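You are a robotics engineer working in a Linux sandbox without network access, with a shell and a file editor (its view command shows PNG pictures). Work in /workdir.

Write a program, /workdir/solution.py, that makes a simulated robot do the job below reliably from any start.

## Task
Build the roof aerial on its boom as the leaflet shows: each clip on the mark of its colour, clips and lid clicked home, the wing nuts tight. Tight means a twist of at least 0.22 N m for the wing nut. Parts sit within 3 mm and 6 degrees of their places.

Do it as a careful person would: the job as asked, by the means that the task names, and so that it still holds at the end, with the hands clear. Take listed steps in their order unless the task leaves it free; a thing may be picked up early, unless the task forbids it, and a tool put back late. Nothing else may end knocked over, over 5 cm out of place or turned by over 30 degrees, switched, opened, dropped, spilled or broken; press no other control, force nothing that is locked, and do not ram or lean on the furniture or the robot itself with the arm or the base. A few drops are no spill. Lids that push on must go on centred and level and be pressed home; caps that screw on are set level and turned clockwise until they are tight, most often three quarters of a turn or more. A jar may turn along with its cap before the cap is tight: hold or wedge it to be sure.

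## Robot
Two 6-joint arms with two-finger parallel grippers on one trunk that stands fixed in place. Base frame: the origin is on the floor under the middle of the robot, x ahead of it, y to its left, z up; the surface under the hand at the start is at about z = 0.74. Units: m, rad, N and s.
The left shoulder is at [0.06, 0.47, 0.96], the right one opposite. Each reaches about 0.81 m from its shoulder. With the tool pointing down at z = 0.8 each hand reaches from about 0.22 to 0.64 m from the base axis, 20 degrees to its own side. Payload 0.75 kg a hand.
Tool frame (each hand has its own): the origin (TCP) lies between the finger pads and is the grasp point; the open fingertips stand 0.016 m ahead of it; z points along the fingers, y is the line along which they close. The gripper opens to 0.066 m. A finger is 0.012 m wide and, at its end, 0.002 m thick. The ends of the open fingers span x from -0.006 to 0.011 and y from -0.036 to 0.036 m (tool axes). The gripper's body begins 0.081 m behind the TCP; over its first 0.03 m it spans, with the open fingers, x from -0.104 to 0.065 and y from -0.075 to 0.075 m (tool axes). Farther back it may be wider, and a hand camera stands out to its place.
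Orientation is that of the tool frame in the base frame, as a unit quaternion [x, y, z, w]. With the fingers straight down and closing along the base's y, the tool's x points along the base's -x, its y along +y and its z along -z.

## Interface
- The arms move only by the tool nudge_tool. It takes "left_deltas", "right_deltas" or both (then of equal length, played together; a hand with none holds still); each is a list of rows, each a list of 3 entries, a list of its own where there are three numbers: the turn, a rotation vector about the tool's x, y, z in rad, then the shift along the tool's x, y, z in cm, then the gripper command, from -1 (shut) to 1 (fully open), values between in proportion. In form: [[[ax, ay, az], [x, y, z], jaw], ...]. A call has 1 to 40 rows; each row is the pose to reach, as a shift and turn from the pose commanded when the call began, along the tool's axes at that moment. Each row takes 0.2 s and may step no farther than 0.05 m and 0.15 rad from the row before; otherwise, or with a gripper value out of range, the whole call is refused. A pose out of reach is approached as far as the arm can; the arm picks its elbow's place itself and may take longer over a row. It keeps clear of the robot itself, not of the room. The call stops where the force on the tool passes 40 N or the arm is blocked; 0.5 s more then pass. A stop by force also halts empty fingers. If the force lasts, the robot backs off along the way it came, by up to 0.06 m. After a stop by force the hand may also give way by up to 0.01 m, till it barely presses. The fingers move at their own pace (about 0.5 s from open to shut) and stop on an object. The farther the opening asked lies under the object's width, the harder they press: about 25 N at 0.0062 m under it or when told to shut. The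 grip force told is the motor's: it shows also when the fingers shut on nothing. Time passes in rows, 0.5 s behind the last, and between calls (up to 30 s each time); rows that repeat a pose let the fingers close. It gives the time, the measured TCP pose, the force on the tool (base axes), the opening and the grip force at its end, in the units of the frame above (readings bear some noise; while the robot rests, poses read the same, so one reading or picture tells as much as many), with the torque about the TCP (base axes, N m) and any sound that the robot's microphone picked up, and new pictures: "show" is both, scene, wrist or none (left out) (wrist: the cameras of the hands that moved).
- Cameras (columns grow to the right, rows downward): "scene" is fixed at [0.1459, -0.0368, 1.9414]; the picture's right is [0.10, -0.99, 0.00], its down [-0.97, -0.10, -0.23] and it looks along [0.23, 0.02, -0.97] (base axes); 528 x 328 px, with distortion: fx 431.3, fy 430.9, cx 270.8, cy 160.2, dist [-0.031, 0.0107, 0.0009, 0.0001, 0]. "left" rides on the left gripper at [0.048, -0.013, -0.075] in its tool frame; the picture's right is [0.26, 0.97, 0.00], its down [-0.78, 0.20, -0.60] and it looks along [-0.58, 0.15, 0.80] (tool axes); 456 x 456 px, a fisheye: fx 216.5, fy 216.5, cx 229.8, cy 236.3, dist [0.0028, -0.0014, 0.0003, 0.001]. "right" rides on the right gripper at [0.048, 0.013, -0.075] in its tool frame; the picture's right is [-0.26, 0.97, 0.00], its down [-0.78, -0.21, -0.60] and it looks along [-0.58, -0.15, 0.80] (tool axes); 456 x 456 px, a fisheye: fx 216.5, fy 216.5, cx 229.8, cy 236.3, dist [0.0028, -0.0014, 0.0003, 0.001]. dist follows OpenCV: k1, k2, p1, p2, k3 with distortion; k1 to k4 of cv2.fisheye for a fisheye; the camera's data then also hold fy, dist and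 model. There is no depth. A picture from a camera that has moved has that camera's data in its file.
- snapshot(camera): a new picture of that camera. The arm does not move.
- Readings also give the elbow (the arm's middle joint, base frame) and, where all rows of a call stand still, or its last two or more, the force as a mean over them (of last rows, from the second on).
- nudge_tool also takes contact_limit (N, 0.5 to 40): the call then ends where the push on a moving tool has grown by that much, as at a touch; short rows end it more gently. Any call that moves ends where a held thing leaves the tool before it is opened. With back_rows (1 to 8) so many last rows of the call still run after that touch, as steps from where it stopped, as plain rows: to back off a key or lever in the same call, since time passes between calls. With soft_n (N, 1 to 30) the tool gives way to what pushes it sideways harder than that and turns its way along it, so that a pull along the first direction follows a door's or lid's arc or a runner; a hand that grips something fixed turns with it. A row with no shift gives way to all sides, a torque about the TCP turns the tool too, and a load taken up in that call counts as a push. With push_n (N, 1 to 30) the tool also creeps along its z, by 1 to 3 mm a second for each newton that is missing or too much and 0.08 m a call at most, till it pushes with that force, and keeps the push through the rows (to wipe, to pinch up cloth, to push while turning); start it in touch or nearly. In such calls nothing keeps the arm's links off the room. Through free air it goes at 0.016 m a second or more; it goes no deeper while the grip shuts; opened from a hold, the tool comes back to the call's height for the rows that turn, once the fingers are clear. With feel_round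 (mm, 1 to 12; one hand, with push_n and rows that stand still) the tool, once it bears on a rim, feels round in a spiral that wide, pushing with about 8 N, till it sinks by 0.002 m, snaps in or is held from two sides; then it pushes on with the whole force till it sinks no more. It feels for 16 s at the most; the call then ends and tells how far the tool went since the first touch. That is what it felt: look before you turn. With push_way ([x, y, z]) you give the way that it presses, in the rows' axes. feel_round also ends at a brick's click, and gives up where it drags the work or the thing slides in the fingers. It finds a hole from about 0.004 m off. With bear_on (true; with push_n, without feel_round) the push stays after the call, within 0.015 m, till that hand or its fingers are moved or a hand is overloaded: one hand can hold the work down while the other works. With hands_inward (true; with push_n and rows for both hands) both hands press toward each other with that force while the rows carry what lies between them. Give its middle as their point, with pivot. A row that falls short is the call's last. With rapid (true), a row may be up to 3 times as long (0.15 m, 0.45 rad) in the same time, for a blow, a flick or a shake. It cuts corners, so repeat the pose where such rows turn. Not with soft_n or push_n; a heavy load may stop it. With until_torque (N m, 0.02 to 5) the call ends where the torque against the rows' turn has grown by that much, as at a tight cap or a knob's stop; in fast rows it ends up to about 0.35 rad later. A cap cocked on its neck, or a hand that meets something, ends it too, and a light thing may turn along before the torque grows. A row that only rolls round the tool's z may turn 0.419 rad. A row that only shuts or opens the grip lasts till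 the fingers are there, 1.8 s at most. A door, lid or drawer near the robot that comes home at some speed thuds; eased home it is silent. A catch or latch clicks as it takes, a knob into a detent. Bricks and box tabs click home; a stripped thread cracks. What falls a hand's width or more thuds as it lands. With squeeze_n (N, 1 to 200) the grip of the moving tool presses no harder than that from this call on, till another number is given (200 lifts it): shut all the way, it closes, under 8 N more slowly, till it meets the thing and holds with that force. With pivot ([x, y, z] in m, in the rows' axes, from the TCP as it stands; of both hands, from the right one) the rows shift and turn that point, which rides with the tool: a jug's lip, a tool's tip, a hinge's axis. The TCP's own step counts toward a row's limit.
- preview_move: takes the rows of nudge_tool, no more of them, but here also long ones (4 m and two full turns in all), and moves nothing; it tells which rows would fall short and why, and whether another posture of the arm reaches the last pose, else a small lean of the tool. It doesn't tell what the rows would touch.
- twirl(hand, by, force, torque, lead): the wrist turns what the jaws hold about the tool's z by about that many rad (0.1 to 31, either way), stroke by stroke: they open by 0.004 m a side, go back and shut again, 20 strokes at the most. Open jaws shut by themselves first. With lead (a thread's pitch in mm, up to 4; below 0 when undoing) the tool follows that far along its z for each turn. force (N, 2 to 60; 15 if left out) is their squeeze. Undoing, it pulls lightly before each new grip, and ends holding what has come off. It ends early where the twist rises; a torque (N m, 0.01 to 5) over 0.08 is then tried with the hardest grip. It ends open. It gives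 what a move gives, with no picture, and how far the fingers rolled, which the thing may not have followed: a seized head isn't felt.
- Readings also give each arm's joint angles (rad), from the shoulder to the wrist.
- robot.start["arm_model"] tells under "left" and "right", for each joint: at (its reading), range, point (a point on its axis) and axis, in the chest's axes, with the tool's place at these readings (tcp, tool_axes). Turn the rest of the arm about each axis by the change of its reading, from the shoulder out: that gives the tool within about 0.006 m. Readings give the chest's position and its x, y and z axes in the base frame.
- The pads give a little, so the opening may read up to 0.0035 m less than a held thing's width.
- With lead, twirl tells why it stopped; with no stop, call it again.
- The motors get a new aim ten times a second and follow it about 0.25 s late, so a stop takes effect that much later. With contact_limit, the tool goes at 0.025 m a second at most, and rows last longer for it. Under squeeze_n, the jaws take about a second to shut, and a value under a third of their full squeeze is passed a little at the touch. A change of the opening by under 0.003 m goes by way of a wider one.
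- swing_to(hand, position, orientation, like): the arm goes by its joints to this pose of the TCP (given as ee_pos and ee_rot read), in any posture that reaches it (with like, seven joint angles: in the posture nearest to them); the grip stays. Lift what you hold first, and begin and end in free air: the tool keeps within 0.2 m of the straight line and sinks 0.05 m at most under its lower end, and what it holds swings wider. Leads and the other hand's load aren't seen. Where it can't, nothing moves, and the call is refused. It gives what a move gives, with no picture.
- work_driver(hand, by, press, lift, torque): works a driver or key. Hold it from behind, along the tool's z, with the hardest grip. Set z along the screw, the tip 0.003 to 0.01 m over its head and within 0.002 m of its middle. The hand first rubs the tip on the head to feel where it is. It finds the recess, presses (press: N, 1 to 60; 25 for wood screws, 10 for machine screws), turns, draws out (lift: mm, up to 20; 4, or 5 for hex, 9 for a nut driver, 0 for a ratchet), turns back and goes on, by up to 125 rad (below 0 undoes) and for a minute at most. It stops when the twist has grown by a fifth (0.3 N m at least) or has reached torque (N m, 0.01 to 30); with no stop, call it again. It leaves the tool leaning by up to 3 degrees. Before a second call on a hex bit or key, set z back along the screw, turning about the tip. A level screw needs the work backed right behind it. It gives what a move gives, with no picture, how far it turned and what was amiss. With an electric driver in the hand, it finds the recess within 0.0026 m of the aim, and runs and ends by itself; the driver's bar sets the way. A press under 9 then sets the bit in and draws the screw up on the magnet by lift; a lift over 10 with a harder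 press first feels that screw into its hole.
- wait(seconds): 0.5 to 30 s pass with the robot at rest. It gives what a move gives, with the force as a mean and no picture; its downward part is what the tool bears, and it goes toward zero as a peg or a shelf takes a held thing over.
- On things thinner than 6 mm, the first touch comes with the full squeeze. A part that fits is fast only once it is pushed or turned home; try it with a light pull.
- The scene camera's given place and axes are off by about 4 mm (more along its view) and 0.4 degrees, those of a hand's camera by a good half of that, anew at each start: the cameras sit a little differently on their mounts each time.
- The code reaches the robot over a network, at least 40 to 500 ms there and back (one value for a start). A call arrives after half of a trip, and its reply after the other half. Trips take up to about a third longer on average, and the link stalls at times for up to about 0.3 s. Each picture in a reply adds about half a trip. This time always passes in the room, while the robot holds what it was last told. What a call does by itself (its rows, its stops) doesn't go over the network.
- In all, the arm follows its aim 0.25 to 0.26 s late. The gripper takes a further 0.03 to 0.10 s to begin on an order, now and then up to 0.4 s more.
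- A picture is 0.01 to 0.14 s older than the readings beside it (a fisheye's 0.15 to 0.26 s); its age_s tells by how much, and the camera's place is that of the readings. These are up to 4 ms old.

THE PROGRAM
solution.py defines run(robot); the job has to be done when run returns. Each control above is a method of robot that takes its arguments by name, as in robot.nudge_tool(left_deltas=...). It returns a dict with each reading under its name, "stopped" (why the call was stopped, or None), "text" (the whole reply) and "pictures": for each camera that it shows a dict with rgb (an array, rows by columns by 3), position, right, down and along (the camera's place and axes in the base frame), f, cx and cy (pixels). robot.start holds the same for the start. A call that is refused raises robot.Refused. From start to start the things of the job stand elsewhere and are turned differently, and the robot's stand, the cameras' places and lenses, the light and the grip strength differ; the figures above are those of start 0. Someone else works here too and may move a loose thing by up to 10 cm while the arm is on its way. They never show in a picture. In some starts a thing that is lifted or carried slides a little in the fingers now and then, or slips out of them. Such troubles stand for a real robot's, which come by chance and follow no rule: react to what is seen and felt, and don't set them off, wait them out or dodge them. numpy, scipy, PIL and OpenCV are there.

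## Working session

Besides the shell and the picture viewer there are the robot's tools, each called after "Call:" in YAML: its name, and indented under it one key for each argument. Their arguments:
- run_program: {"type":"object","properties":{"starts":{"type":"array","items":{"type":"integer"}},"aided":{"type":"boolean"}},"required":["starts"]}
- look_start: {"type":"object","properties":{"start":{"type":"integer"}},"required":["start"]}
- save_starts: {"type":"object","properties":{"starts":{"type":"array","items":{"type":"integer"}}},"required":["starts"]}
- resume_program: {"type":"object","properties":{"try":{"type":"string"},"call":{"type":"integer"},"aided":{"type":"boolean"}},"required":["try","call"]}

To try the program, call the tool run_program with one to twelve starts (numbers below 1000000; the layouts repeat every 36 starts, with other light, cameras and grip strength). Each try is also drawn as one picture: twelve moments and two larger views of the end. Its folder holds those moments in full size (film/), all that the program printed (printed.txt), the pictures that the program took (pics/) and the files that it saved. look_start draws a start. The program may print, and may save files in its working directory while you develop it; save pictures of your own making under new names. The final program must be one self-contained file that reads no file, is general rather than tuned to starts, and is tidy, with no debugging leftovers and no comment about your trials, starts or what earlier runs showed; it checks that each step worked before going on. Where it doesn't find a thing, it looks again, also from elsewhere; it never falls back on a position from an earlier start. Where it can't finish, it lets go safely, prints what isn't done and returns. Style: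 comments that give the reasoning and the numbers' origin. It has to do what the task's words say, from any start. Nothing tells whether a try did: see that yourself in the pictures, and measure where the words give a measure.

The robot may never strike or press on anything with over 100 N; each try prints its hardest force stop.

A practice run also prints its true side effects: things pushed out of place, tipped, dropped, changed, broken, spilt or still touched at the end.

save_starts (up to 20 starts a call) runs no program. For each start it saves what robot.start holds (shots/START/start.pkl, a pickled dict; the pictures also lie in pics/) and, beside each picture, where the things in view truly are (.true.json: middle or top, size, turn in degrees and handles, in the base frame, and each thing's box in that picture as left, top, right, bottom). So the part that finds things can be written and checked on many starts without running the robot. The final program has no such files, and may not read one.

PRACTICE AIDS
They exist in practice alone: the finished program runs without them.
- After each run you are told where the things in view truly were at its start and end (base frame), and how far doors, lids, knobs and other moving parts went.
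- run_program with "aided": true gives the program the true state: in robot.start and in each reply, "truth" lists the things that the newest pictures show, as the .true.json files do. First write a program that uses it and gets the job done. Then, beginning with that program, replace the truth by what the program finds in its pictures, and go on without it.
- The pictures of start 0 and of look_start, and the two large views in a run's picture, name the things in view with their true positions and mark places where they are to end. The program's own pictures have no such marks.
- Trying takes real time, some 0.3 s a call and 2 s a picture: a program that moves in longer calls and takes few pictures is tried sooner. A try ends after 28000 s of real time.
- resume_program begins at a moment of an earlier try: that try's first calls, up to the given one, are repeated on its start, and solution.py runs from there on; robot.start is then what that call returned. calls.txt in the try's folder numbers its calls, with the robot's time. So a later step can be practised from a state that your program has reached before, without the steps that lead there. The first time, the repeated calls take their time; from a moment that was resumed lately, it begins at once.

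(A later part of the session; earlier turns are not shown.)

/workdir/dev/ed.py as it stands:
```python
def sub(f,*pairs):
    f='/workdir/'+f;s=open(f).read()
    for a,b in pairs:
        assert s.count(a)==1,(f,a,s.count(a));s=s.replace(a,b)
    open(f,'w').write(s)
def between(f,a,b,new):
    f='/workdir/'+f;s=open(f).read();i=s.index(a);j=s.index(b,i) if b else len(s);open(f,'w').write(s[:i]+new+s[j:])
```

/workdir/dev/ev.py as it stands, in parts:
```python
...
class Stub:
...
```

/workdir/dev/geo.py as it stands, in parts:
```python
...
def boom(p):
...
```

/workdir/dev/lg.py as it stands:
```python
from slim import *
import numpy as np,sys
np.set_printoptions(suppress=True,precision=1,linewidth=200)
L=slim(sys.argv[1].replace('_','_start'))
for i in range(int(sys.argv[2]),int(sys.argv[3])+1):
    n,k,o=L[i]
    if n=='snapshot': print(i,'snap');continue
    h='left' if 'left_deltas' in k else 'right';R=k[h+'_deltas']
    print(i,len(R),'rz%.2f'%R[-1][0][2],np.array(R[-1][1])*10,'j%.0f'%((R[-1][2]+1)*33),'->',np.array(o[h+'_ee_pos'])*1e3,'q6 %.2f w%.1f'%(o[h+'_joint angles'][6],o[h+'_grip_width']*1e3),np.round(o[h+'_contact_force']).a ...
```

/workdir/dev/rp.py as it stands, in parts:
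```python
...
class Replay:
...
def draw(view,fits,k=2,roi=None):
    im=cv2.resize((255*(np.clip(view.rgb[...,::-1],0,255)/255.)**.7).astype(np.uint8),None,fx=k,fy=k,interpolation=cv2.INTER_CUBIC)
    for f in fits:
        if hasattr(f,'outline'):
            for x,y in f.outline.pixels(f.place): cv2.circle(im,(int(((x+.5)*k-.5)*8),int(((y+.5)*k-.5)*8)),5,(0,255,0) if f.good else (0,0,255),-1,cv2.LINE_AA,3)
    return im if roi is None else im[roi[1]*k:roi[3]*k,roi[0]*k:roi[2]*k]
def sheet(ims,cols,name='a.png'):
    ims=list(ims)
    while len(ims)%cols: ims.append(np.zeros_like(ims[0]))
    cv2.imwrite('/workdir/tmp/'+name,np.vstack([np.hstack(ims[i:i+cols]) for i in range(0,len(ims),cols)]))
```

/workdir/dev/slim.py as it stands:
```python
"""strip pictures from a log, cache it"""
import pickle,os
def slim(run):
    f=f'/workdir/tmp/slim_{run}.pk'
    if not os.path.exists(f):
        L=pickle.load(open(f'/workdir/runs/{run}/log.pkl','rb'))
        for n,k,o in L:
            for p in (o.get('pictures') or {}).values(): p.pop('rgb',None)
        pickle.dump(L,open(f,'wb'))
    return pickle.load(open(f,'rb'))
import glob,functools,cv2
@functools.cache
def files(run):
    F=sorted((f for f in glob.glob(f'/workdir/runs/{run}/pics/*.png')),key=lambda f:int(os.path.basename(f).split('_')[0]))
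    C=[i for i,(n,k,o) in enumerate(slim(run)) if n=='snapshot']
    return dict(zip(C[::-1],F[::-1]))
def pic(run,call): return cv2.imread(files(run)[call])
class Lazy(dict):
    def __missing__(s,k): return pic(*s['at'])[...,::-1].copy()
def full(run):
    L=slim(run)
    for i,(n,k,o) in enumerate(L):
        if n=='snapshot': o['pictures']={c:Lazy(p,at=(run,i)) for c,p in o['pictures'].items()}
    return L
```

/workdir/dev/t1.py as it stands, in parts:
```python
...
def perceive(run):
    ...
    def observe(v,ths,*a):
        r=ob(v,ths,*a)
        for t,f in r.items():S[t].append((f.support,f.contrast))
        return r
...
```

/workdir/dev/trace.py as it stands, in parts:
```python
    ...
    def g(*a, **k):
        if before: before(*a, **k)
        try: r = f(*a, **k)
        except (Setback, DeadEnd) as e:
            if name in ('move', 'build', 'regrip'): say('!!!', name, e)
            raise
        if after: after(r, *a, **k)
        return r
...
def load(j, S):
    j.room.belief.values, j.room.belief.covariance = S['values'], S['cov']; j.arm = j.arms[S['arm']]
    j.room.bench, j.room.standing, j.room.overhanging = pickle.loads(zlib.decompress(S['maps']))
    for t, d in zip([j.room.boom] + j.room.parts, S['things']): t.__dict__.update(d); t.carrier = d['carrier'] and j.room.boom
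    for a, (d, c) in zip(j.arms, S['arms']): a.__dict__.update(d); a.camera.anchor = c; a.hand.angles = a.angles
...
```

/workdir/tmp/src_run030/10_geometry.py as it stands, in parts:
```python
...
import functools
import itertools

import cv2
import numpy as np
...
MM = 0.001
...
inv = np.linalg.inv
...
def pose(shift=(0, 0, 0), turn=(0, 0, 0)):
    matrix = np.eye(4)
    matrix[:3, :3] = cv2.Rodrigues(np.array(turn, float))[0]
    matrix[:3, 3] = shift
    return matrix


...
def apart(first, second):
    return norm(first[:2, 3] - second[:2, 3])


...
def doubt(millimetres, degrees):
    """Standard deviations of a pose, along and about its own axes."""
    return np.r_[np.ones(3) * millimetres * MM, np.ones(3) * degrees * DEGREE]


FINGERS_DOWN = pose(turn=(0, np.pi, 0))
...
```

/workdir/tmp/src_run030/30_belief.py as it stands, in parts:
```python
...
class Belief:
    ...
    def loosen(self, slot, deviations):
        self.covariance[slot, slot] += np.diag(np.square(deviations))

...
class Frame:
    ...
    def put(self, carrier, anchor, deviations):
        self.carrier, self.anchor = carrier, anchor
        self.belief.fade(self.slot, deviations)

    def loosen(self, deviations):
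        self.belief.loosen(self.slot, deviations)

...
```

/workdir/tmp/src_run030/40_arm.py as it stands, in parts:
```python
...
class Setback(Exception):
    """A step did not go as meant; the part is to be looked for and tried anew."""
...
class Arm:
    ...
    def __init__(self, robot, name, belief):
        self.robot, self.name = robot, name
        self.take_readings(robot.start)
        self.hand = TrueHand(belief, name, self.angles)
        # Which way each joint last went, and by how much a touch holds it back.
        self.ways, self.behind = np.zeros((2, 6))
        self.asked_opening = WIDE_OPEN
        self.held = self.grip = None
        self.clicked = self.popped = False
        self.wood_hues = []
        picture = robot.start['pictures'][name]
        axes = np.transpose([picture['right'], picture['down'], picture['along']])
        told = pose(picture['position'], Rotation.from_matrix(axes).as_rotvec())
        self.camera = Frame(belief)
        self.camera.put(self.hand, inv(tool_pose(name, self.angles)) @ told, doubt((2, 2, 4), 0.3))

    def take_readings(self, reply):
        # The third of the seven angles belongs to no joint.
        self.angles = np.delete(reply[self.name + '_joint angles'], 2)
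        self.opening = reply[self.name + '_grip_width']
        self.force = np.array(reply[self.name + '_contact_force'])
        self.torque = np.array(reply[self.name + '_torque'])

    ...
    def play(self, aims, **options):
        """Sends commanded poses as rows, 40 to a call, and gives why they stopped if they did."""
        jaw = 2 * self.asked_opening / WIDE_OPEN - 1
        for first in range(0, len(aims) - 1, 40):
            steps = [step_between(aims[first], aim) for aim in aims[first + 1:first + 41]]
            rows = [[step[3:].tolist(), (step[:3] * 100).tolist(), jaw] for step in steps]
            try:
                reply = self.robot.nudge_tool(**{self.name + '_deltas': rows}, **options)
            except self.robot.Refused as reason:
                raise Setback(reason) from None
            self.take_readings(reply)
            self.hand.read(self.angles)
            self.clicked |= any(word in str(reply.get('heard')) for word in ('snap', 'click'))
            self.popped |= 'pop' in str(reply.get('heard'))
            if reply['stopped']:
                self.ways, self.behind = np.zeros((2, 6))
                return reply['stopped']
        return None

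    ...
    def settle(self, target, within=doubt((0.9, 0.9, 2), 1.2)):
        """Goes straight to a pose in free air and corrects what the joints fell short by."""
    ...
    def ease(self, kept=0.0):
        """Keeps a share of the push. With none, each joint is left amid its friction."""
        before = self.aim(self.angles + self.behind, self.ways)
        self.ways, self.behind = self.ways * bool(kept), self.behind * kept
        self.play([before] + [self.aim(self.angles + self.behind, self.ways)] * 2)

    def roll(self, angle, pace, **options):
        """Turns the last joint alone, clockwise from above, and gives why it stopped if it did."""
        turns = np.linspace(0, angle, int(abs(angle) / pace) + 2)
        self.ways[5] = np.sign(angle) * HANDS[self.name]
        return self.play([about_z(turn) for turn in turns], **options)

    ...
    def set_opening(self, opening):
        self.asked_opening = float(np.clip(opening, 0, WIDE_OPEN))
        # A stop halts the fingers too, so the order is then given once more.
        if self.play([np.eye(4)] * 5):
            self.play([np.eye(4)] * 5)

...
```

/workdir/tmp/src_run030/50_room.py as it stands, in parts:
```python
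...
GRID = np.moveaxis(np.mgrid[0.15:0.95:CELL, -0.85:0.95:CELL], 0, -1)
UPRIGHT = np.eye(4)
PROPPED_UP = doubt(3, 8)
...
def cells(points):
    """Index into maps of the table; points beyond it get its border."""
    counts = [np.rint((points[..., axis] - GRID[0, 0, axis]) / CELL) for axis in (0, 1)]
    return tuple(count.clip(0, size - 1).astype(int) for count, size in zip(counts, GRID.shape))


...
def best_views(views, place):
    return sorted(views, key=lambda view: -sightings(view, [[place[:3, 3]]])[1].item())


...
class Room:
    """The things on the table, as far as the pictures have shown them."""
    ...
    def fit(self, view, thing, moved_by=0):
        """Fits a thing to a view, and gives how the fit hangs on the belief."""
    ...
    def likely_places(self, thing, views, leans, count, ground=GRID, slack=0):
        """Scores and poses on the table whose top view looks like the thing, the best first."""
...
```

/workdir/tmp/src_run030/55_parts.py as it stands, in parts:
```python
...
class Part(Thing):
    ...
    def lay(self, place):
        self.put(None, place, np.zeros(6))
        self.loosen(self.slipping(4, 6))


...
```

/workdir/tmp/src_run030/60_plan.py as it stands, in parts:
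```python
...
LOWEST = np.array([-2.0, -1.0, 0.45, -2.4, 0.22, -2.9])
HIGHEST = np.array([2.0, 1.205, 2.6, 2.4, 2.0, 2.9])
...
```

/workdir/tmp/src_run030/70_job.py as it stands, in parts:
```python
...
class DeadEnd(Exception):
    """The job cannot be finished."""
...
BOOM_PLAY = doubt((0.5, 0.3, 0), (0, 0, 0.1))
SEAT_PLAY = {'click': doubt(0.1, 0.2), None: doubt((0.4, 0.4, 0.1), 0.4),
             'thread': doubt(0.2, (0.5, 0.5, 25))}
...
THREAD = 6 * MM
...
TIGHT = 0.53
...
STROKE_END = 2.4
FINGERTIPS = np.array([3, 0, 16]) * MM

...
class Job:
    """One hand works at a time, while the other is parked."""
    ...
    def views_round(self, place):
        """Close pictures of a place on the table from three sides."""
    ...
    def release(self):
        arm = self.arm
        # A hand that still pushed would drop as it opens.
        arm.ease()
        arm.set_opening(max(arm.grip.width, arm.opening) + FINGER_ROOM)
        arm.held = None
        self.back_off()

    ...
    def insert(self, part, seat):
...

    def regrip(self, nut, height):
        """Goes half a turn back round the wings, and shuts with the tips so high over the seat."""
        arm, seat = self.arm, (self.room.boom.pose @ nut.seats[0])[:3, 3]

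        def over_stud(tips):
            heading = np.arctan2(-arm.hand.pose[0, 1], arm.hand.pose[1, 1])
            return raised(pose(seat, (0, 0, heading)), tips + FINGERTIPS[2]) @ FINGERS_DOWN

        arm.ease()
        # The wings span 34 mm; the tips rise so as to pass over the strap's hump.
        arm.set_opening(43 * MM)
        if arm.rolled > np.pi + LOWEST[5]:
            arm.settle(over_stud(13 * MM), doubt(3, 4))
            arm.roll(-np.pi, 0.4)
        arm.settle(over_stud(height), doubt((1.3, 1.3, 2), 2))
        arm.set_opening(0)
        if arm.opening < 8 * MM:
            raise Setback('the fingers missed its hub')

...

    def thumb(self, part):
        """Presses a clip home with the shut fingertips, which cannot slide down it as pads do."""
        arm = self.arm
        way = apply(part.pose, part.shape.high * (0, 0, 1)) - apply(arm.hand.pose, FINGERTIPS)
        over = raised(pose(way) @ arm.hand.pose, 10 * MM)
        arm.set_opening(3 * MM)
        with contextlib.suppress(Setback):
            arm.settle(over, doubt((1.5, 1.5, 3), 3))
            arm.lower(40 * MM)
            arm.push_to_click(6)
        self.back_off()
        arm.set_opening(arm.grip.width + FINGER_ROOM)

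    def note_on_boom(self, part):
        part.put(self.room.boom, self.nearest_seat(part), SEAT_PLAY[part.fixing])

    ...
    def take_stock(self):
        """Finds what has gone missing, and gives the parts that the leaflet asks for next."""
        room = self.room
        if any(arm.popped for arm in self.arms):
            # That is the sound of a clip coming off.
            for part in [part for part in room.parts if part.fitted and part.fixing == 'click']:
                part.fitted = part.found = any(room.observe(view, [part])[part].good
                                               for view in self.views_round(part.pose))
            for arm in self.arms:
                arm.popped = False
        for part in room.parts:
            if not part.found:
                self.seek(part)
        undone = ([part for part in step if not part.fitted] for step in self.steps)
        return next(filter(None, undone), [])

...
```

View /workdir/tmp/a.png

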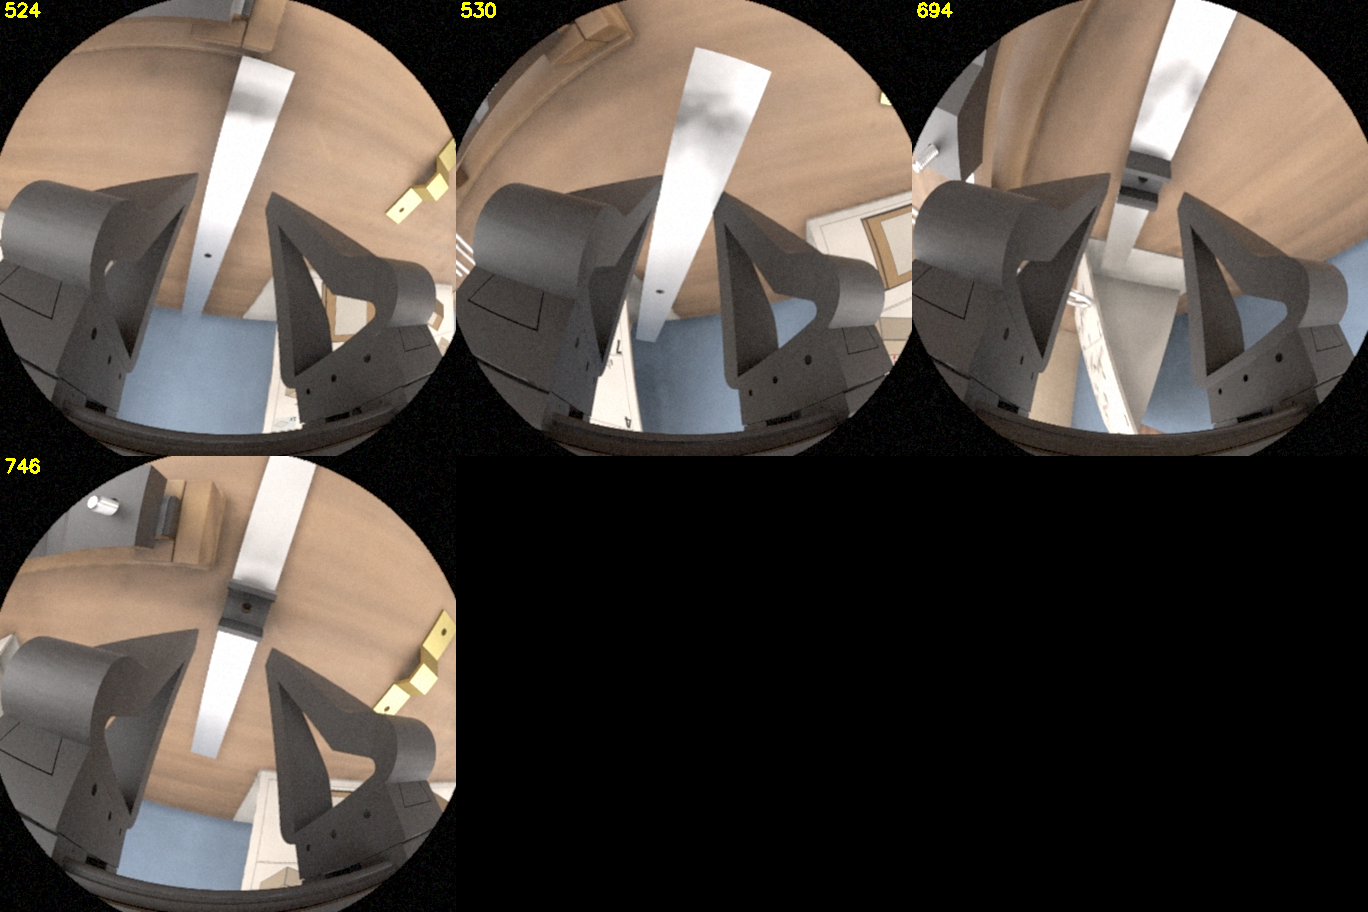

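```bash
cd /workdir
awk '$1>=400 && $1<=416' runs/030_start72/trace.txt | cut -c1-140; python3 dev/lg.py 030_72 404 411; echo;  python3 dev/lg.py 030_86 329 336; echo; awk '$1>=505 && $1<=527' runs/030_start66/trace.txt | cut -c1-140; python3 dev/lg.py 030_66 516 523; echo; python3 dev/lg.py 030_72 839 849
```

```text
401   look held w38.9 boom 0.97 part 0.93 0.32 true [  0.  58. 109.] -90.0/1 err [ 1.2  1.  -0.4] -1/1 off [ 1.7 30.1  0.7]
403   look held w38.9 boom 0.97 part 0.93 0.44 true [ 0. 59. 90.] -90.0/1 err [ 0.5  0.9 -0.9] -0/0 off [ 0.5 10.6  0.4]
407   * snap 
407   press True click True Fz [1.8, 1.2, 3.2, 6.3, 10.8] [0.9 0.3 0.6]
408   * pop 
412   look free w48.0 boom 0.95 part 0.96 0.35 true [ 0. 60. 80.] -90.0/0 err [ 0.1  0.1 -1.5] -0/0 off [0.1 0.  0.1]
404 2 rz-0.00 [-0.1  0.1  4. ] j0 -> [487.1 120.3 837.1] q6 0.69 w38.9 [ 1 -1  1] [0.05, 0.11, -0.02]  
405 2 rz-0.00 [-0.1  0.1  4. ] j0 -> [487.4 119.7 834.2] q6 0.69 w38.9 [ 1 -1  3] [0.01, 0.15, 0.0]  
406 2 rz-0.00 [-0.1  0.2  4. ] j0 -> [487.8 120.  831.1] q6 0.69 w38.9 [ 1 -1  6] [0.13, 0.17, 0.01]  
407 2 rz-0.00 [-0.1  0.2  4. ] j0 -> [488.1 120.3 830.3] q6 0.69 w38.9 [ 1  1 11] [0.17, 0.35, -0.04] snap 
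408 2 rz0.00 [ -3.   -2.3 -18.1] j0 -> [488.1 120.4 831.5] q6 0.68 w38.9 [0 0 1] [0.07, 0.11, 0.0] pop 
409 4 rz0.00 [0. 0. 0.] j48 -> [488.6 120.  831.4] q6 0.68 w48.0 [ 4 -2  0] [0.03, 0.04, 0.01]  
410 4 rz0.00 [ -1.3  -3.  -31.8] j48 -> [487.  120.9 846.9] q6 0.69 w48.0 [ 1  0 -2] [-0.08, -0.09, -0.02]  
411 3 rz0.00 [  0.4  -0.5 -14.9] j48 -> [486.9 120.8 861. ] q6 0.69 w48.0 [ 1  0 -2] [-0.12, -0.08, -0.02]  

329 2 rz-0.00 [-0.   0.2  4. ] j0 -> [ 539.6 -256.3  804.9] q6 0.37 w14.9 [-1 -1  4] [-0.1, 0.15, 0.05]  
330 2 rz-0.00 [ 2.3 -0.7  5.2] j0 -> [ 540.  -256.3  804. ] q6 0.37 w14.9 [-1  0 12] [-0.21, 0.26, -0.04]  
331 2 rz-0.00 [ 2.3 -0.7  5.2] j0 -> [ 540.  -256.3  804. ] q6 0.37 w14.9 [ 2  1 17] [-0.18, 0.29, -0.02]  
332 2 rz-0.00 [ 2.3 -0.7  5.2] j0 -> [ 540.  -256.4  804. ] q6 0.37 w14.9 [ 1  1 20] [-0.2, 0.31, -0.04] snap 
333 2 rz0.01 [-10.5   1.8 -30.8] j0 -> [ 539.7 -256.3  803.9] q6 0.37 w14.9 [-1 -1 -2] [0.06, -0.12, 0.03] pop 
334 4 rz0.00 [0. 0. 0.] j24 -> [ 539.9 -257.3  804.1] q6 0.37 w23.8 [3 1 0] [-0.02, 0.12, -0.03] snap 
335 4 rz0.00 [ -2.8  -0.6 -31. ] j24 -> [ 541.  -256.7  824.5] q6 0.37 w23.8 [ 0  0 -3] [0.02, -0.16, 0.0]  
336 3 rz0.00 [  0.1  -0.9 -14.9] j24 -> [ 539.8 -257.4  838.9] q6 0.37 w23.8 [-1 -2 -2] [0.02, -0.13, -0.01]  

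505   look held w38.9 boom 0.96 part 0.85 0.34 true [  1.  61. 106.] 90.0/0 err [ 0.   1.  -1.3] 0/0 off [ 2.3 26.2  0.4]
508   look held w38.9 boom 0.93 part 0.92 0.35 true [-1. 59. 86.] 90.0/0 err [ 0.1  0.9 -0.7] 0/0 off [1.  6.8 0.5]
511   rub [-0.   0.8] z 830.5 [-1.7  3.2 10.8]
512   rubbed z 827.4 [-4.5  5.   5.4]
519   look held w38.9 boom 0.94 part 0.93 0.39 true [ 0. 59. 80.] 90.0/1 err [ 0.5  0.9 -1.3] 0/0 off [0.6 0.2 0.3]
519   press True click False Fz [18.3, 21.0, 24.9, 25.5, 15.2] [0.6 0.2 0.3]
521   * snap 
524   look free w47.8 boom 0.93 part 0.95 0.34 true [ 0. 60. 80.] 90.0/0 err [ 0.1  0.  -1.5] 0/0 off [0.1 0.  0.1]
524 == t1020 saddle left tilt 25 w33 firm 0 slide 0 cost 3.2 table [470. 462.] lean 0
527   look free w40.8 boom 0.00 part 0.74 0.59 true [226. 299.   8.] -58.0/0 err [-1.3 -1.1 -0.2] -0/0 
516 2 rz0.00 [2.1 1.3 5.8] j0 -> [488.6 117.6 827.3] q6 0.65 w38.9 [ 3 -3 25] [0.59, 0.37, 0.01]  
517 2 rz0.00 [2.1 1.3 5.8] j0 -> [488.6 117.7 827.3] q6 0.65 w38.9 [-3  3 26] [0.49, 0.12, 0.01]  
518 2 rz0.00 [ -6.4  -3.7 -22.6] j0 -> [488.4 117.6 827.5] q6 0.65 w38.9 [ 2 -2 15] [0.39, 0.21, 0.11]  
519 snap
520 2 rz-0.00 [ -6.3  -2.5 -21.7] j0 -> [488.4 117.6 827.7] q6 0.65 w38.9 [ 1 -1  5] [0.24, 0.08, 0.02]  
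521 4 rz0.00 [0. 0. 0.] j48 -> [488.9 117.2 828.9] q6 0.65 w47.8 [0 1 0] [-0.05, 0.0, -0.01] snap 
522 4 rz-0.00 [ -3.3  -1.  -32. ] j48 -> [488.8 117.4 846.3] q6 0.65 w47.8 [ 0  0 -3] [-0.05, -0.1, 0.0]  
523 3 rz-0.00 [ -0.5   0.3 -15. ] j48 -> [488.6 117.5 860.1] q6 0.65 w47.8 [ 0  0 -3] [-0.08, -0.07, -0.03]  

839 3 rz-0.00 [ 0.2 -1.2 -2.6] j43 -> [484.5 240.3 829.6] q6 0.74 w42.9 [ 3  0 -2] [0.03, 0.01, 0.0]  
840 4 rz0.00 [0. 0. 0.] j0 -> [484.7 240.4 830. ] q6 0.74 w13.2 [ 1 -1 -1] [-0.02, -0.02, 0.01]  
841 11 rz-3.14 [0. 0. 0.] j0 -> [484.2 240.2 830.1] q6 -2.39 w13.2 [ 2 -2  0] [-0.03, 0.09, 0.02]  
842 2 rz-0.00 [-0.2 -1.4  7.1] j0 -> [484.2 240.2 830.2] q6 -2.39 w13.2 [-1  1  0] [0.06, 0.02, 0.04]  
843 4 rz0.00 [0. 0. 0.] j43 -> [484.5 240.1 830.4] q6 -2.39 w43.1 [ 1 -1 -1] [0.08, 0.1, 0.01]  
844 3 rz0.00 [  2.7   2.1 -16.9] j43 -> [484.5 239.6 837.4] q6 -2.40 w43.1 [ 0 -1 -3] [-0.07, -0.1, -0.02]  
845 8 rz-3.14 [0. 0. 0.] j43 -> [486.3 239.3 841.2] q6 0.72 w43.1 [ 2 -1 -2] [0.02, 0.02, 0.01]  
846 4 rz0.00 [ 6.8  6.1 29.8] j43 -> [483.9 240.1 829.7] q6 0.73 w43.1 [0 0 2] [0.0, 0.01, -0.02]  
847 4 rz0.00 [0. 0. 0.] j0 -> [484.2 240.1 829.5] q6 0.74 w13.0 [0 0 8] [0.0, 0.11, 0.02]  
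848 11 rz3.14 [0. 0. 0.] j0 -> [485.4 246.3 829. ] q6 -1.19 w11.2 [-2  3 -1] [-0.01, -0.04, 0.1]  row 9 (
849 1 rz0.10 [0. 0. 0.] j0 -> [485.9 247.4 829.1] q6 -1.25 w9.9 [1 1 1] [0.13, 0.06, 0.33]  
```

```bash
cd /workdir && python3 - <<'E'
import sys; sys.path.insert(0,'dev')
from ed import *
sub('src/10_geometry.py',("import itertools\n","import itertools\nimport re\n"))
sub('src/40_arm.py',
("""            self.clicked |= any(word in str(reply.get('heard')) for word in ('snap', 'click'))
            self.popped |= 'pop' in str(reply.get('heard'))
""","""            for sound in re.findall('snap|click|pop', str(reply.get('heard'))):
                # A clip snaps as it goes home, and pops as it comes off.
                self.clicked = sound != 'pop'
                self.clips_home += 1 if self.clicked else -1
"""),
("        self.clicked = self.popped = False\n","        self.clicked, self.clips_home = False, 0\n"))
between('src/70_job.py','    def regrip(self','    def thumb(self','''    def regrip(self, nut, height, bearing):
        """Goes half a turn back round the wings, and shuts with the tips so high over the seat.

        A nut that bears has stopped about 0.4 rad before the wrist did. It is taken in the
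        middle of the pads, as the twist may squeeze its hub out at their edge.
        """
        arm, seat = self.arm, (self.room.boom.pose @ nut.seats[0])[:3, 3]
        back, aside = (0.4, FINGERTIPS[0]) if bearing else (0, 0)

        def over_stud(tips):
            heading = np.arctan2(-arm.hand.pose[0, 1], arm.hand.pose[1, 1])
            over = pose((aside, 0, tips + FINGERTIPS[2]))
            return pose(seat, (0, 0, heading)) @ over @ FINGERS_DOWN

        arm.ease()
        # The wings span 34 mm; the tips rise so as to pass over the strap's hump.
        arm.set_opening(43 * MM)
        arm.settle(over_stud(13 * MM), doubt(3, 4))
        arm.roll(-back - np.pi * (arm.rolled - back - np.pi > LOWEST[5]), 0.4)
        arm.settle(over_stud(height), doubt((1.3, 1.3, 2), 2))
        arm.set_opening(0)
        if arm.opening < OFF_HUB:
            raise Setback('the fingers missed its hub')

    def tighten(self):
        """Turns on in steps that each add about 0.1 N m, and gives the highest twist."""
        arm, twist = self.arm, 0
        for _ in range(16):
            if twist < TIGHT and arm.rolled < HIGHEST[5] and arm.opening > OFF_HUB:
                arm.roll(0.1, 0.3)
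                twist = max(twist, arm.torque[2])
        # The wrist unwinds, so as not to flick on as the fingers open.
        arm.roll(-0.04, 0.3)
        return twist

    def screw(self, nut):
        """Half a turn at a time. Should the hub slip, the fingers' edges drive the wings."""
        arm, turns, misses, bearing = self.arm, 0, 0, False
        arm.roll(min(1.5, STROKE_END - arm.rolled), 0.3, until_torque=0.2)
        self.note_on_boom(nut)
        for _ in range(26):
            try:
                # The tips keep 3 mm over the foot of the nut, which sinks 1 mm a turn.
                self.regrip(nut, max(THREAD + (3 - turns) * MM, 5.5 * MM) - misses * MM, bearing)
            except Setback:
                misses += 1
                if misses > 2:
                    raise
                self.release()
                self.room.boom.loosen(BOOM_PLAY)
                self.room.observe(arm.view(), [self.room.boom])
                continue
            start, misses = arm.rolled, 0
            if not bearing:
                # A rising twist before the fourth of the six turns is a rub, not the seat.
                stopped = arm.roll(STROKE_END - start, 0.3 if turns < 5 else 0.2, until_torque=0.2)
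                bearing = stopped and turns > 3
            elif (twist := self.tighten()) < TIGHT:
                bearing = twist > TIGHT / 2
            else:
                nut.put(arm.hand, inv(arm.grip.pose), SEAT_PLAY['thread'])
                return
            turns += (arm.rolled - start) / (2 * np.pi)
        raise DeadEnd(f'{nut.name} does not get tight')

''')
sub('src/70_job.py',
("FINGERTIPS = np","# On a nut's hub the fingers read 13 to 14 mm apart.\nOFF_HUB = 11.5 * MM\nFINGERTIPS = np"),
("""        # A hand that still pushed would drop as it opens.
        arm.ease()
""","""        # With its full push the hand would drop as it opens; with none it may pull a clip off.
        arm.ease(kept=0.1)
"""),
("""        if any(arm.popped for arm in self.arms):
            # That is the sound of a clip coming off.
            for part in [part for part in room.parts if part.fitted and part.fixing == 'click']:
                part.fitted = part.found = any(room.observe(view, [part])[part].good
                                               for view in self.views_round(part.pose))
            for arm in self.arms:
                arm.popped = False
""","""        clips = [part for part in room.parts if part.fitted and part.fixing == 'click']
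        if sum(arm.clips_home for arm in self.arms) < len(clips):
            # One was heard to come off: the one that now looks least in its place.
            loose = min(clips, key=lambda part: max(room.fit(view, part)[0].support
                                                    for view in self.views_round(part.pose)))
            loose.fitted = loose.found = False
"""))
E
cat dev/ev.py dev/t1.py; grep -h '^[0-9]*   \* [a-z]' runs/0*/trace.txt | awk '{$1="";print}' | cut -c1-30 | sort | uniq -c
```

```text
"""Re-runs the filter on a logged run, whatever the control flow was."""
from rp import *
import re,glob
class Stub:
    Refused=Exception
    def __init__(s,L):s.L=L;s.start=L[0][2];s.i=0
    def snapshot(s,**k):return s.L[s.i][2]
def rerun(run,on_look,first=0,last=10**9):
    L=Replay(run).L;R=Stub(L);job=Job(R);room=job.room;D=f'/workdir/runs/{run}/'
    N=sorted(int(f[len(D)+5:-3]) for f in glob.glob(D+'state*.pk'));S=lambda n:pickle.load(open(D+f'state{n}.pk','rb'))
    n0=max([N[0]]+[n for n in N if n<=first]);load(job,S(n0));E=collections.defaultdict(list)
    for l in open(D+'trace.txt'):E[int(l.split()[0])].append(l)
    B=None
    for i,(n,k,o) in enumerate(L[:last+1]):
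        R.i=i
        if o.get('pictures'):B=next((t for t in o.get('truth',[]) if 'boom' in t['name']),B)
        if i<n0:continue
        if n=='nudge_tool' and i>n0:
            h='left' if 'left_deltas' in k else 'right';arm=job.arm=job.arms[h=='right'];arm.take_readings(o);arm.hand.read(arm.angles);jaw=k[h+'_deltas'][-1][2]
            arm.clicked|='snap' in str(o.get('heard'))
            if jaw==-1 and not arm.held:
                rel=inv(part.pose)@arm.hand.pose;arm.grip=min(part.grips,key=lambda g:norm(step_between(g.pose,rel)*(1,1,1,.05,.05,.05))+g.cost*1e-5);arm.held=part;arm.clicked=False;job.note_held(part)
            if jaw>-1 and arm.held:
                arm.held=None
                if job.off_seat(part)[0]<.01:job.note_on_boom(part)
                else:part.lay(pose((*part.pose[:2,3],TABLE),(0,0,np.arctan2(part.pose[1,0],part.pose[0,0]))))
        for l in E[i]:
            if ' == ' in l:
                part=next(p for p in room.parts if f' {p.name} ' in l);j2=Job.__new__(Job);s=S(i);d=s['things'][1+room.parts.index(part)];p=nudged(d['anchor'],s['values'][part.slot])
                if not d['carrier'] and apart(p,part.pose)>.01:part.lay(p)
            elif ' press ' in l:room.boom.loosen(solution.BOOM_PLAY)
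            elif ('look ' in l.lower()) and i>n0:
                if job.arm.held:
                    if job.arm.opening<.002:continue
                    try:job.look_at_held()
                    except Setback:pass
                elif part.carrier:room.boom.loosen(solution.BOOM_PLAY);job.look(part,doubt(2,3))
                else:job.look(part,part.slipping(1.5,2))
                c=apply(part.pose,(part.shape.low+part.shape.high)/2);t=min((t for t in o['truth'] if t['name'].endswith(part.name.rstrip(' 123'))),key=lambda t:norm(t['centre']-c),default=None)
                if t:
                    r=apply(inv(true_pose(B)),np.array(t['centre']))
                    e=np.r_[(apply(inv(room.boom.pose),c)-r)*1e3,(np.arctan2(part.pose[1,0],part.pose[0,0])/DEGREE-t['yaw'])%180-90,np.arccos(min(1,part.pose[2,2]))/DEGREE-t['tilt']]
                    on_look(i,job,part,e,t,B)
from rp import *
def views_of(run,job):
    V=[];arms=job.arms
    for n,k,o in arms[0].robot.L[1:]:
        if n=='snapshot':
            (h,p),=o['pictures'].items()
            if h!='scene':V.append(View(arms[h=='right'],p));V[-1].truth=o.get('truth',[])
        else:
            for a in arms:a.take_readings(o);a.hand.read(a.angles)
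        if len(V)==16: break
    return V
def perceive(run):
    robot=Replay(run);job=Job(robot);room=job.room;V=views_of(run,job);T={}
    for v in V:
        for t in v.truth: T[t['name'],tuple(np.round(t['centre'],2))]=t
    T=list(T.values()) or truth0(int(run.split('start')[1])%36)
    it=iter(V);solution.lookouts=lambda a:[np.eye(4) for v in V if v.arm is a];job.view_from=lambda *a:next(it)
    for a in job.arms:a.follow=lambda *a:0
    S=collections.defaultdict(list);ob=room.observe;lp=room.likely_places;H={}
    def observe(v,ths,*a):
        r=ob(v,ths,*a)
        for t,f in r.items():S[t].append((f.support,f.contrast))
        return r
    def likely(t,*a):
        r=lp(t,*a);H[t]=[s for s,_ in r];return r
    room.observe=observe;room.likely_places=likely
    t0=time.time();job.survey();b=room.boom
    pickle.dump({t.name:(S[t][-4:],H[t],t.found) for t in room.parts},open('/workdir/tmp/sv_%s.pk'%run,'wb'))
    def er(th):
        try: return err(th,T)-e
        except ValueError: return np.zeros(3)
    e=err(b,T);print(run,'%.0fs'%(time.time()-t0),e,[(th.name,th.found,er(th)) for th in room.parts if not th.found or (abs(er(th))>(6,6,6)).any()],flush=True)
    return job,V,T
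if __name__=='__main__':
    for r in sys.argv[1:]: perceive(r)
      6  * pop
      1  * pop stopped in row 5 (left 
    268  * snap
```

```bash
cd /workdir && python3 - <<'E'
import sys; sys.path.insert(0,'dev')
from ed import *
sub('src/40_arm.py',
("""                self.clips_home += 1 if self.clicked else -1
""","""                self.popped |= sound == 'pop'
"""),
("        self.clicked, self.clips_home = False, 0\n","        self.clicked = self.popped = False\n"))
between('src/70_job.py',"        clips = [part for","        for part in room.parts:\n            if not part.found","""        if any(arm.popped for arm in self.arms):
            for part in [part for part in room.parts if part.fitted and part.fixing == 'click']:
                part.fitted = part.found = any(room.observe(view, [part])[part].good
                                               for view in self.views_round(part.pose))
            for arm in self.arms:
                arm.popped = False
""")
E
dev/mk.sh trace; cat dev/rp.py; cat > dev/t16.py <<'E'
from t1 import *
of=Room.find;I=[]
def find(room,part,views,guesses,*a):
    r=of(room,part,views,guesses,*a)
    if part.name=='reflector':
        print([(round(float(s),2),g[:2,3]*1e3) for s,g in room.likely_places(part,views,[UPRIGHT],4)],r,part.pose[:3,3]*1e3)
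        for v in best_views(views,part.pose)[:4]:
            f=room.fit(v,part)[0];print(f.support,f.contrast);I.append(draw(v,[f],1.5))
    return r
Room.find=find
perceive(sys.argv[1]);sheet(I,2)
E
cd dev; python3 t16.py 030_start86
```

```text
import os;os.environ['OPENBLAS_NUM_THREADS']='1'
import sys,json;sys.path[:0]=[os.environ.get('SOL','/workdir'),'/workdir/dev']
import solution
from solution import *
from slim import full,slim
from cam import things as truth0
class Replay:
    class Refused(Exception): pass
    def __init__(s,run): s.L=full(run);s.start=s.L[0][2];s.i=0
    def __getattr__(s,name):
        def f(**kw):
            s.i+=1;assert s.L[s.i][0]==name,(s.i,name,s.L[s.i][0]);return s.L[s.i][2]
        return f
def err(th,T):
    c=[true_pose(t) for t in T if th.name.rstrip(' 123') in t['name']];d=min((step_between(p,th.pose) for p in c),key=lambda d:norm(d[:3]))
    return np.r_[min(((th.pose-p)[:2,3] for p in c),key=norm)*1e3,(d[5]/DEGREE+90)%180-90]
def draw(view,fits,k=2,roi=None):
    im=cv2.resize((255*(np.clip(view.rgb[...,::-1],0,255)/255.)**.7).astype(np.uint8),None,fx=k,fy=k,interpolation=cv2.INTER_CUBIC)
    for f in fits:
        if hasattr(f,'outline'):
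            for x,y in f.outline.pixels(f.place): cv2.circle(im,(int(((x+.5)*k-.5)*8),int(((y+.5)*k-.5)*8)),5,(0,255,0) if f.good else (0,0,255),-1,cv2.LINE_AA,3)
    return im if roi is None else im[roi[1]*k:roi[3]*k,roi[0]*k:roi[2]*k]
def sheet(ims,cols,name='a.png'):
    ims=list(ims)
    while len(ims)%cols: ims.append(np.zeros_like(ims[0]))
    cv2.imwrite('/workdir/tmp/'+name,np.vstack([np.hstack(ims[i:i+cols]) for i in range(0,len(ims),cols)]))
[(0.43, array([606., 308.])), (0.42, array([632., 308.])), (0.41, array([658., 306.])), (0.4, array([564., 312.]))] True [609.5 308.4 740. ]
0.6833333333333333 0.43873029944448894
0.6338797814207651 0.36861074769186686
0.806060606060606 0.4038257458599653
0.6643356643356644 0.31699940100436164
030_start86 100s [-12.5   7.4   0.9] [('orange director', np.True_, array([ 7.2,  0.3, -0.4])), ('green director', np.True_, array([ 7.1, -1.7,  0.4])), ('saddle', np.True_, array([-3.9, -7.3, -0. ])), ('reflector', np.True_, array([-87.5,   0.8,  -0.9])), ('strap', np.True_, array([-6.2, -5.1, -0.3]))]
```

View /workdir/tmp/a.png

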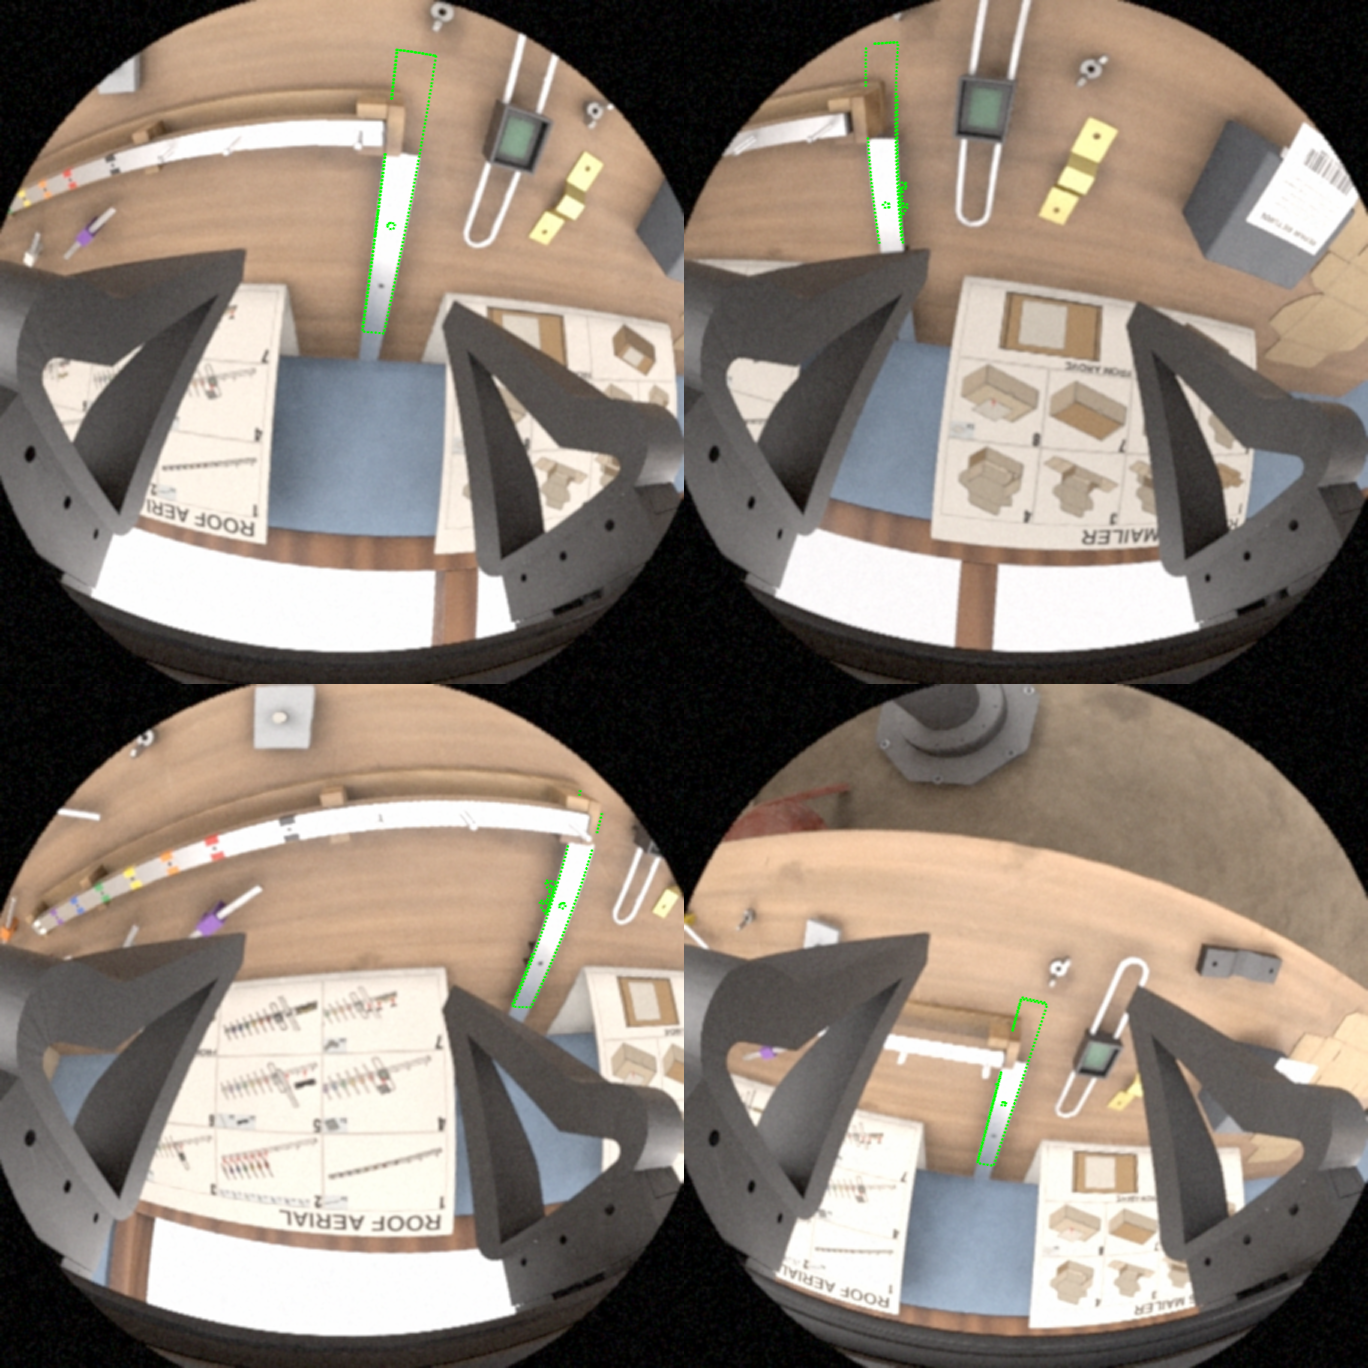

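```bash
cd /workdir && cat > dev/t17.py <<'E'
"""t17.py RUN_S state call name : re-run the close find that ended at that call"""
from ev import *
def closeviews(run,st,call,n=3):
    L=Replay(run).L;R=Stub(L);job=Job(R);load(job,pickle.load(open(f'/workdir/runs/{run}/state{st}.pk','rb')));V=[]
    idx=[i for i in range(call+1) if L[i][0]=='snapshot'][-n:]
    for i in range(1,call+1):
        n_,k,o=L[i];R.i=i
        if n_=='nudge_tool':
            for a in job.arms:a.take_readings(o);a.hand.angles=a.angles
        elif i in idx: V.append(job.arms[k['camera']=='right'].view());V[-1].truth=o.get('truth',[])
    return job,V
if __name__=='__main__':
  for a in sys.argv[1:]:
    run,call,name=a.split(':');call=int(call);job,V=closeviews(run.replace('_','_start'),call,call);room=job.room
    part=next(p for p in room.parts if p.name.startswith(name));t=next(t for v in V for t in v.truth if name.rstrip(' 123') in t['name']);print(a,t['centre'],t['yaw'],t['tilt'])
    row,column=np.maximum(cells(part.pose[:3,3]),100);ground=GRID[row-100:row+100,column-100:column+100];part.found=False
    for rest in part.rests:
        for s,g in room.likely_places(part,V,[rest],2,ground):
            part.lay(g);F=[room.fit(v,part,PROPPED_UP)[0] for v in V]
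            print('  tilt %3.0f %.2f'%(np.degrees(np.arccos(np.clip(g[2,2],-1,1))),s),g[:2,3]*1e3,' '.join('%.2f/%.2f'%(f.support,f.contrast) for f in F),'= %.2f'%sum(f.support+f.contrast/2 for f in F))
E
grep -h -B1 sought runs/0{24,25,27,30}*/trace.txt /dev/null -H | grep -v '^--' | sed 's/runs.//;s/.trace.txt//' | cut -c1-110 | paste - - | awk '{print $1,$3,$4,$5,$(NF-7),$(NF-6),$(NF-5),$(NF-4),$(NF-3),$(NF-2),$(NF-1),$NF}' | head -40; cd dev; python3 t17.py 030_86:691:reflector 030_86:743:reflector
```

```text
024_start44-796 wing nut 3 180. 78.] 113.0/0 err [201.4 14.7 -72.1] -62/113
024_start51-251 white director True 13.] 5.0/0 err [ 0.4 -0.1 0.3] -0/0
024_start52-53 red director True -501. 13.] 3.0/0 err [-0.4 0.1 0.2] -1/0
024_start54-1812 white director True 13.] -52.0/0 err [ 1.2 -0.5 -1.4] -2/3
024_start57-78 red director True 13.] 0.0/0 err [ 0.2 -0.5 0.9] -0/0
024_start57-524 saddle True 3 8.] 179.0/0 err [-0.5 -0.7 -0. ] 0/180
024_start57-555 saddle True 3 528. 8.] -45.0/0 err [-0.2 -1.3 0.4] 0/0
025_start40-227 purple director True -208. 8.] 77.0/90 err [-0.6 -0.6 0.2] -0/90
025_start40-267 purple director True -256. 13.] 133.0/0 err [-0.9 -0.5 0.7] -0/0
025_start40-668 wing nut 1 213. 7.] 65.0/90 err [-1.5 -0.2 0.9] 72/93
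025_start40-707 wing nut 1 245. 11.] 171.0/0 err [-0.6 0.3 0.1] 0/0
025_start48-187 blue director True -335. 13.] 21.0/0 err [-0.8 -0.4 0.3] -1/0
025_start48-641 strap True 3 432. 7.] -97.0/0 err [0.4 0.7 0.7] -1/0
025_start48-827 wing nut 1 11.] 97.0/0 err [ 111.4 -271. -0.3] 81/2
025_start48-1033 wing nut 2 122. 68.] 139.0/0 err [136.6 40. -62.7] -66/113
025_start48-1184 wing nut 3 68.] 139.0/0 err [ -46.2 -240.4 -49.1] 48/51
025_start53-231 purple director True 13.] 163.0/0 err [-0.7 0.1 0. ] 0/0
025_start54-446 wing nut 3 369. 11.] 60.0/0 err [-0. -0.2 0.3] -0/0
025_start54-500 lid True 3 12.] 75.0/0 err [ 0.7 -1.5 0.7] -1/180
025_start54-524 lid True 3 12.] 75.0/0 err [ 0.1 -0.8 0.7] -0/0
027_start49-48 wing nut 3 144. 11.] 54.0/0 err [-0.3 -1.2 -0.3] 1/0
027_start66-368 wing nut 3 -31. 11.] 133.0/0 err [-0.4 -1. -0.3] -0/0
030_start66-51 yellow director True -242. 13.] -88.0/0 err [0.7 1.2 0.5] -0/0
030_start78-251 lid True 3 -92. 12.] 105.0/0 err [-1.1 -0.4 0.6] -1/0
030_start78-462 strap True 3 587. 7.] 92.0/0 err [-1.2 -0.4 1.1] -1/0
030_start86-383 lid True 3 68. 12.] -106.0/0 err [-0.2 -0.1 0.3] 1/3
030_start86-691 reflector True 3 168. 12.] 18.0/179 err [-4.9 11.3 -1.8] 1/0
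030_start86-743 reflector True 3 319. 10.] 86.0/180 err [10.7 -5.5 -7.6] 0/7
030_86:691:reflector [0.633, 0.178, 0.752] 18.0 179
  tilt   0 0.40 [614. 194.] 0.68/0.25 0.75/0.40 0.73/0.40 = 2.68
  tilt   0 0.39 [622. 170.] 0.86/0.33 0.79/0.42 0.73/0.40 = 2.95
  tilt  90 0.20 [604.3 181.3] 0.66/0.35 0.70/0.25 0.66/0.29 = 2.46
  tilt  90 0.12 [621.7 208.7] 0.59/0.28 0.44/0.22 0.42/0.22 = 1.80
  tilt 180 0.55 [620. 184.] 0.76/0.58 0.86/0.39 0.83/0.44 = 3.16
  tilt 180 0.21 [612. 208.] 0.78/0.57 0.83/0.39 0.83/0.46 = 3.15
030_86:743:reflector [0.578, 0.329, 0.75] 86.0 180
  tilt   0 0.58 [576. 332.] 0.84/0.40 0.74/0.24 0.78/0.21 = 2.78
  tilt   0 0.57 [548. 336.] 0.86/0.37 0.89/0.34 0.69/0.31 = 2.95
  tilt  90 0.26 [560.4 319.7] 0.47/0.27 0.71/0.27 0.66/0.33 = 2.27
  tilt  90 0.15 [585.6 342.3] 0.61/0.32 0.71/0.35 0.45/0.09 = 2.16
  tilt 180 0.77 [564. 334.] 0.84/0.54 0.93/0.38 0.91/0.35 = 3.31
  tilt 180 0.32 [538. 334.] 0.81/0.41 0.95/0.38 0.97/0.31 = 3.28
```

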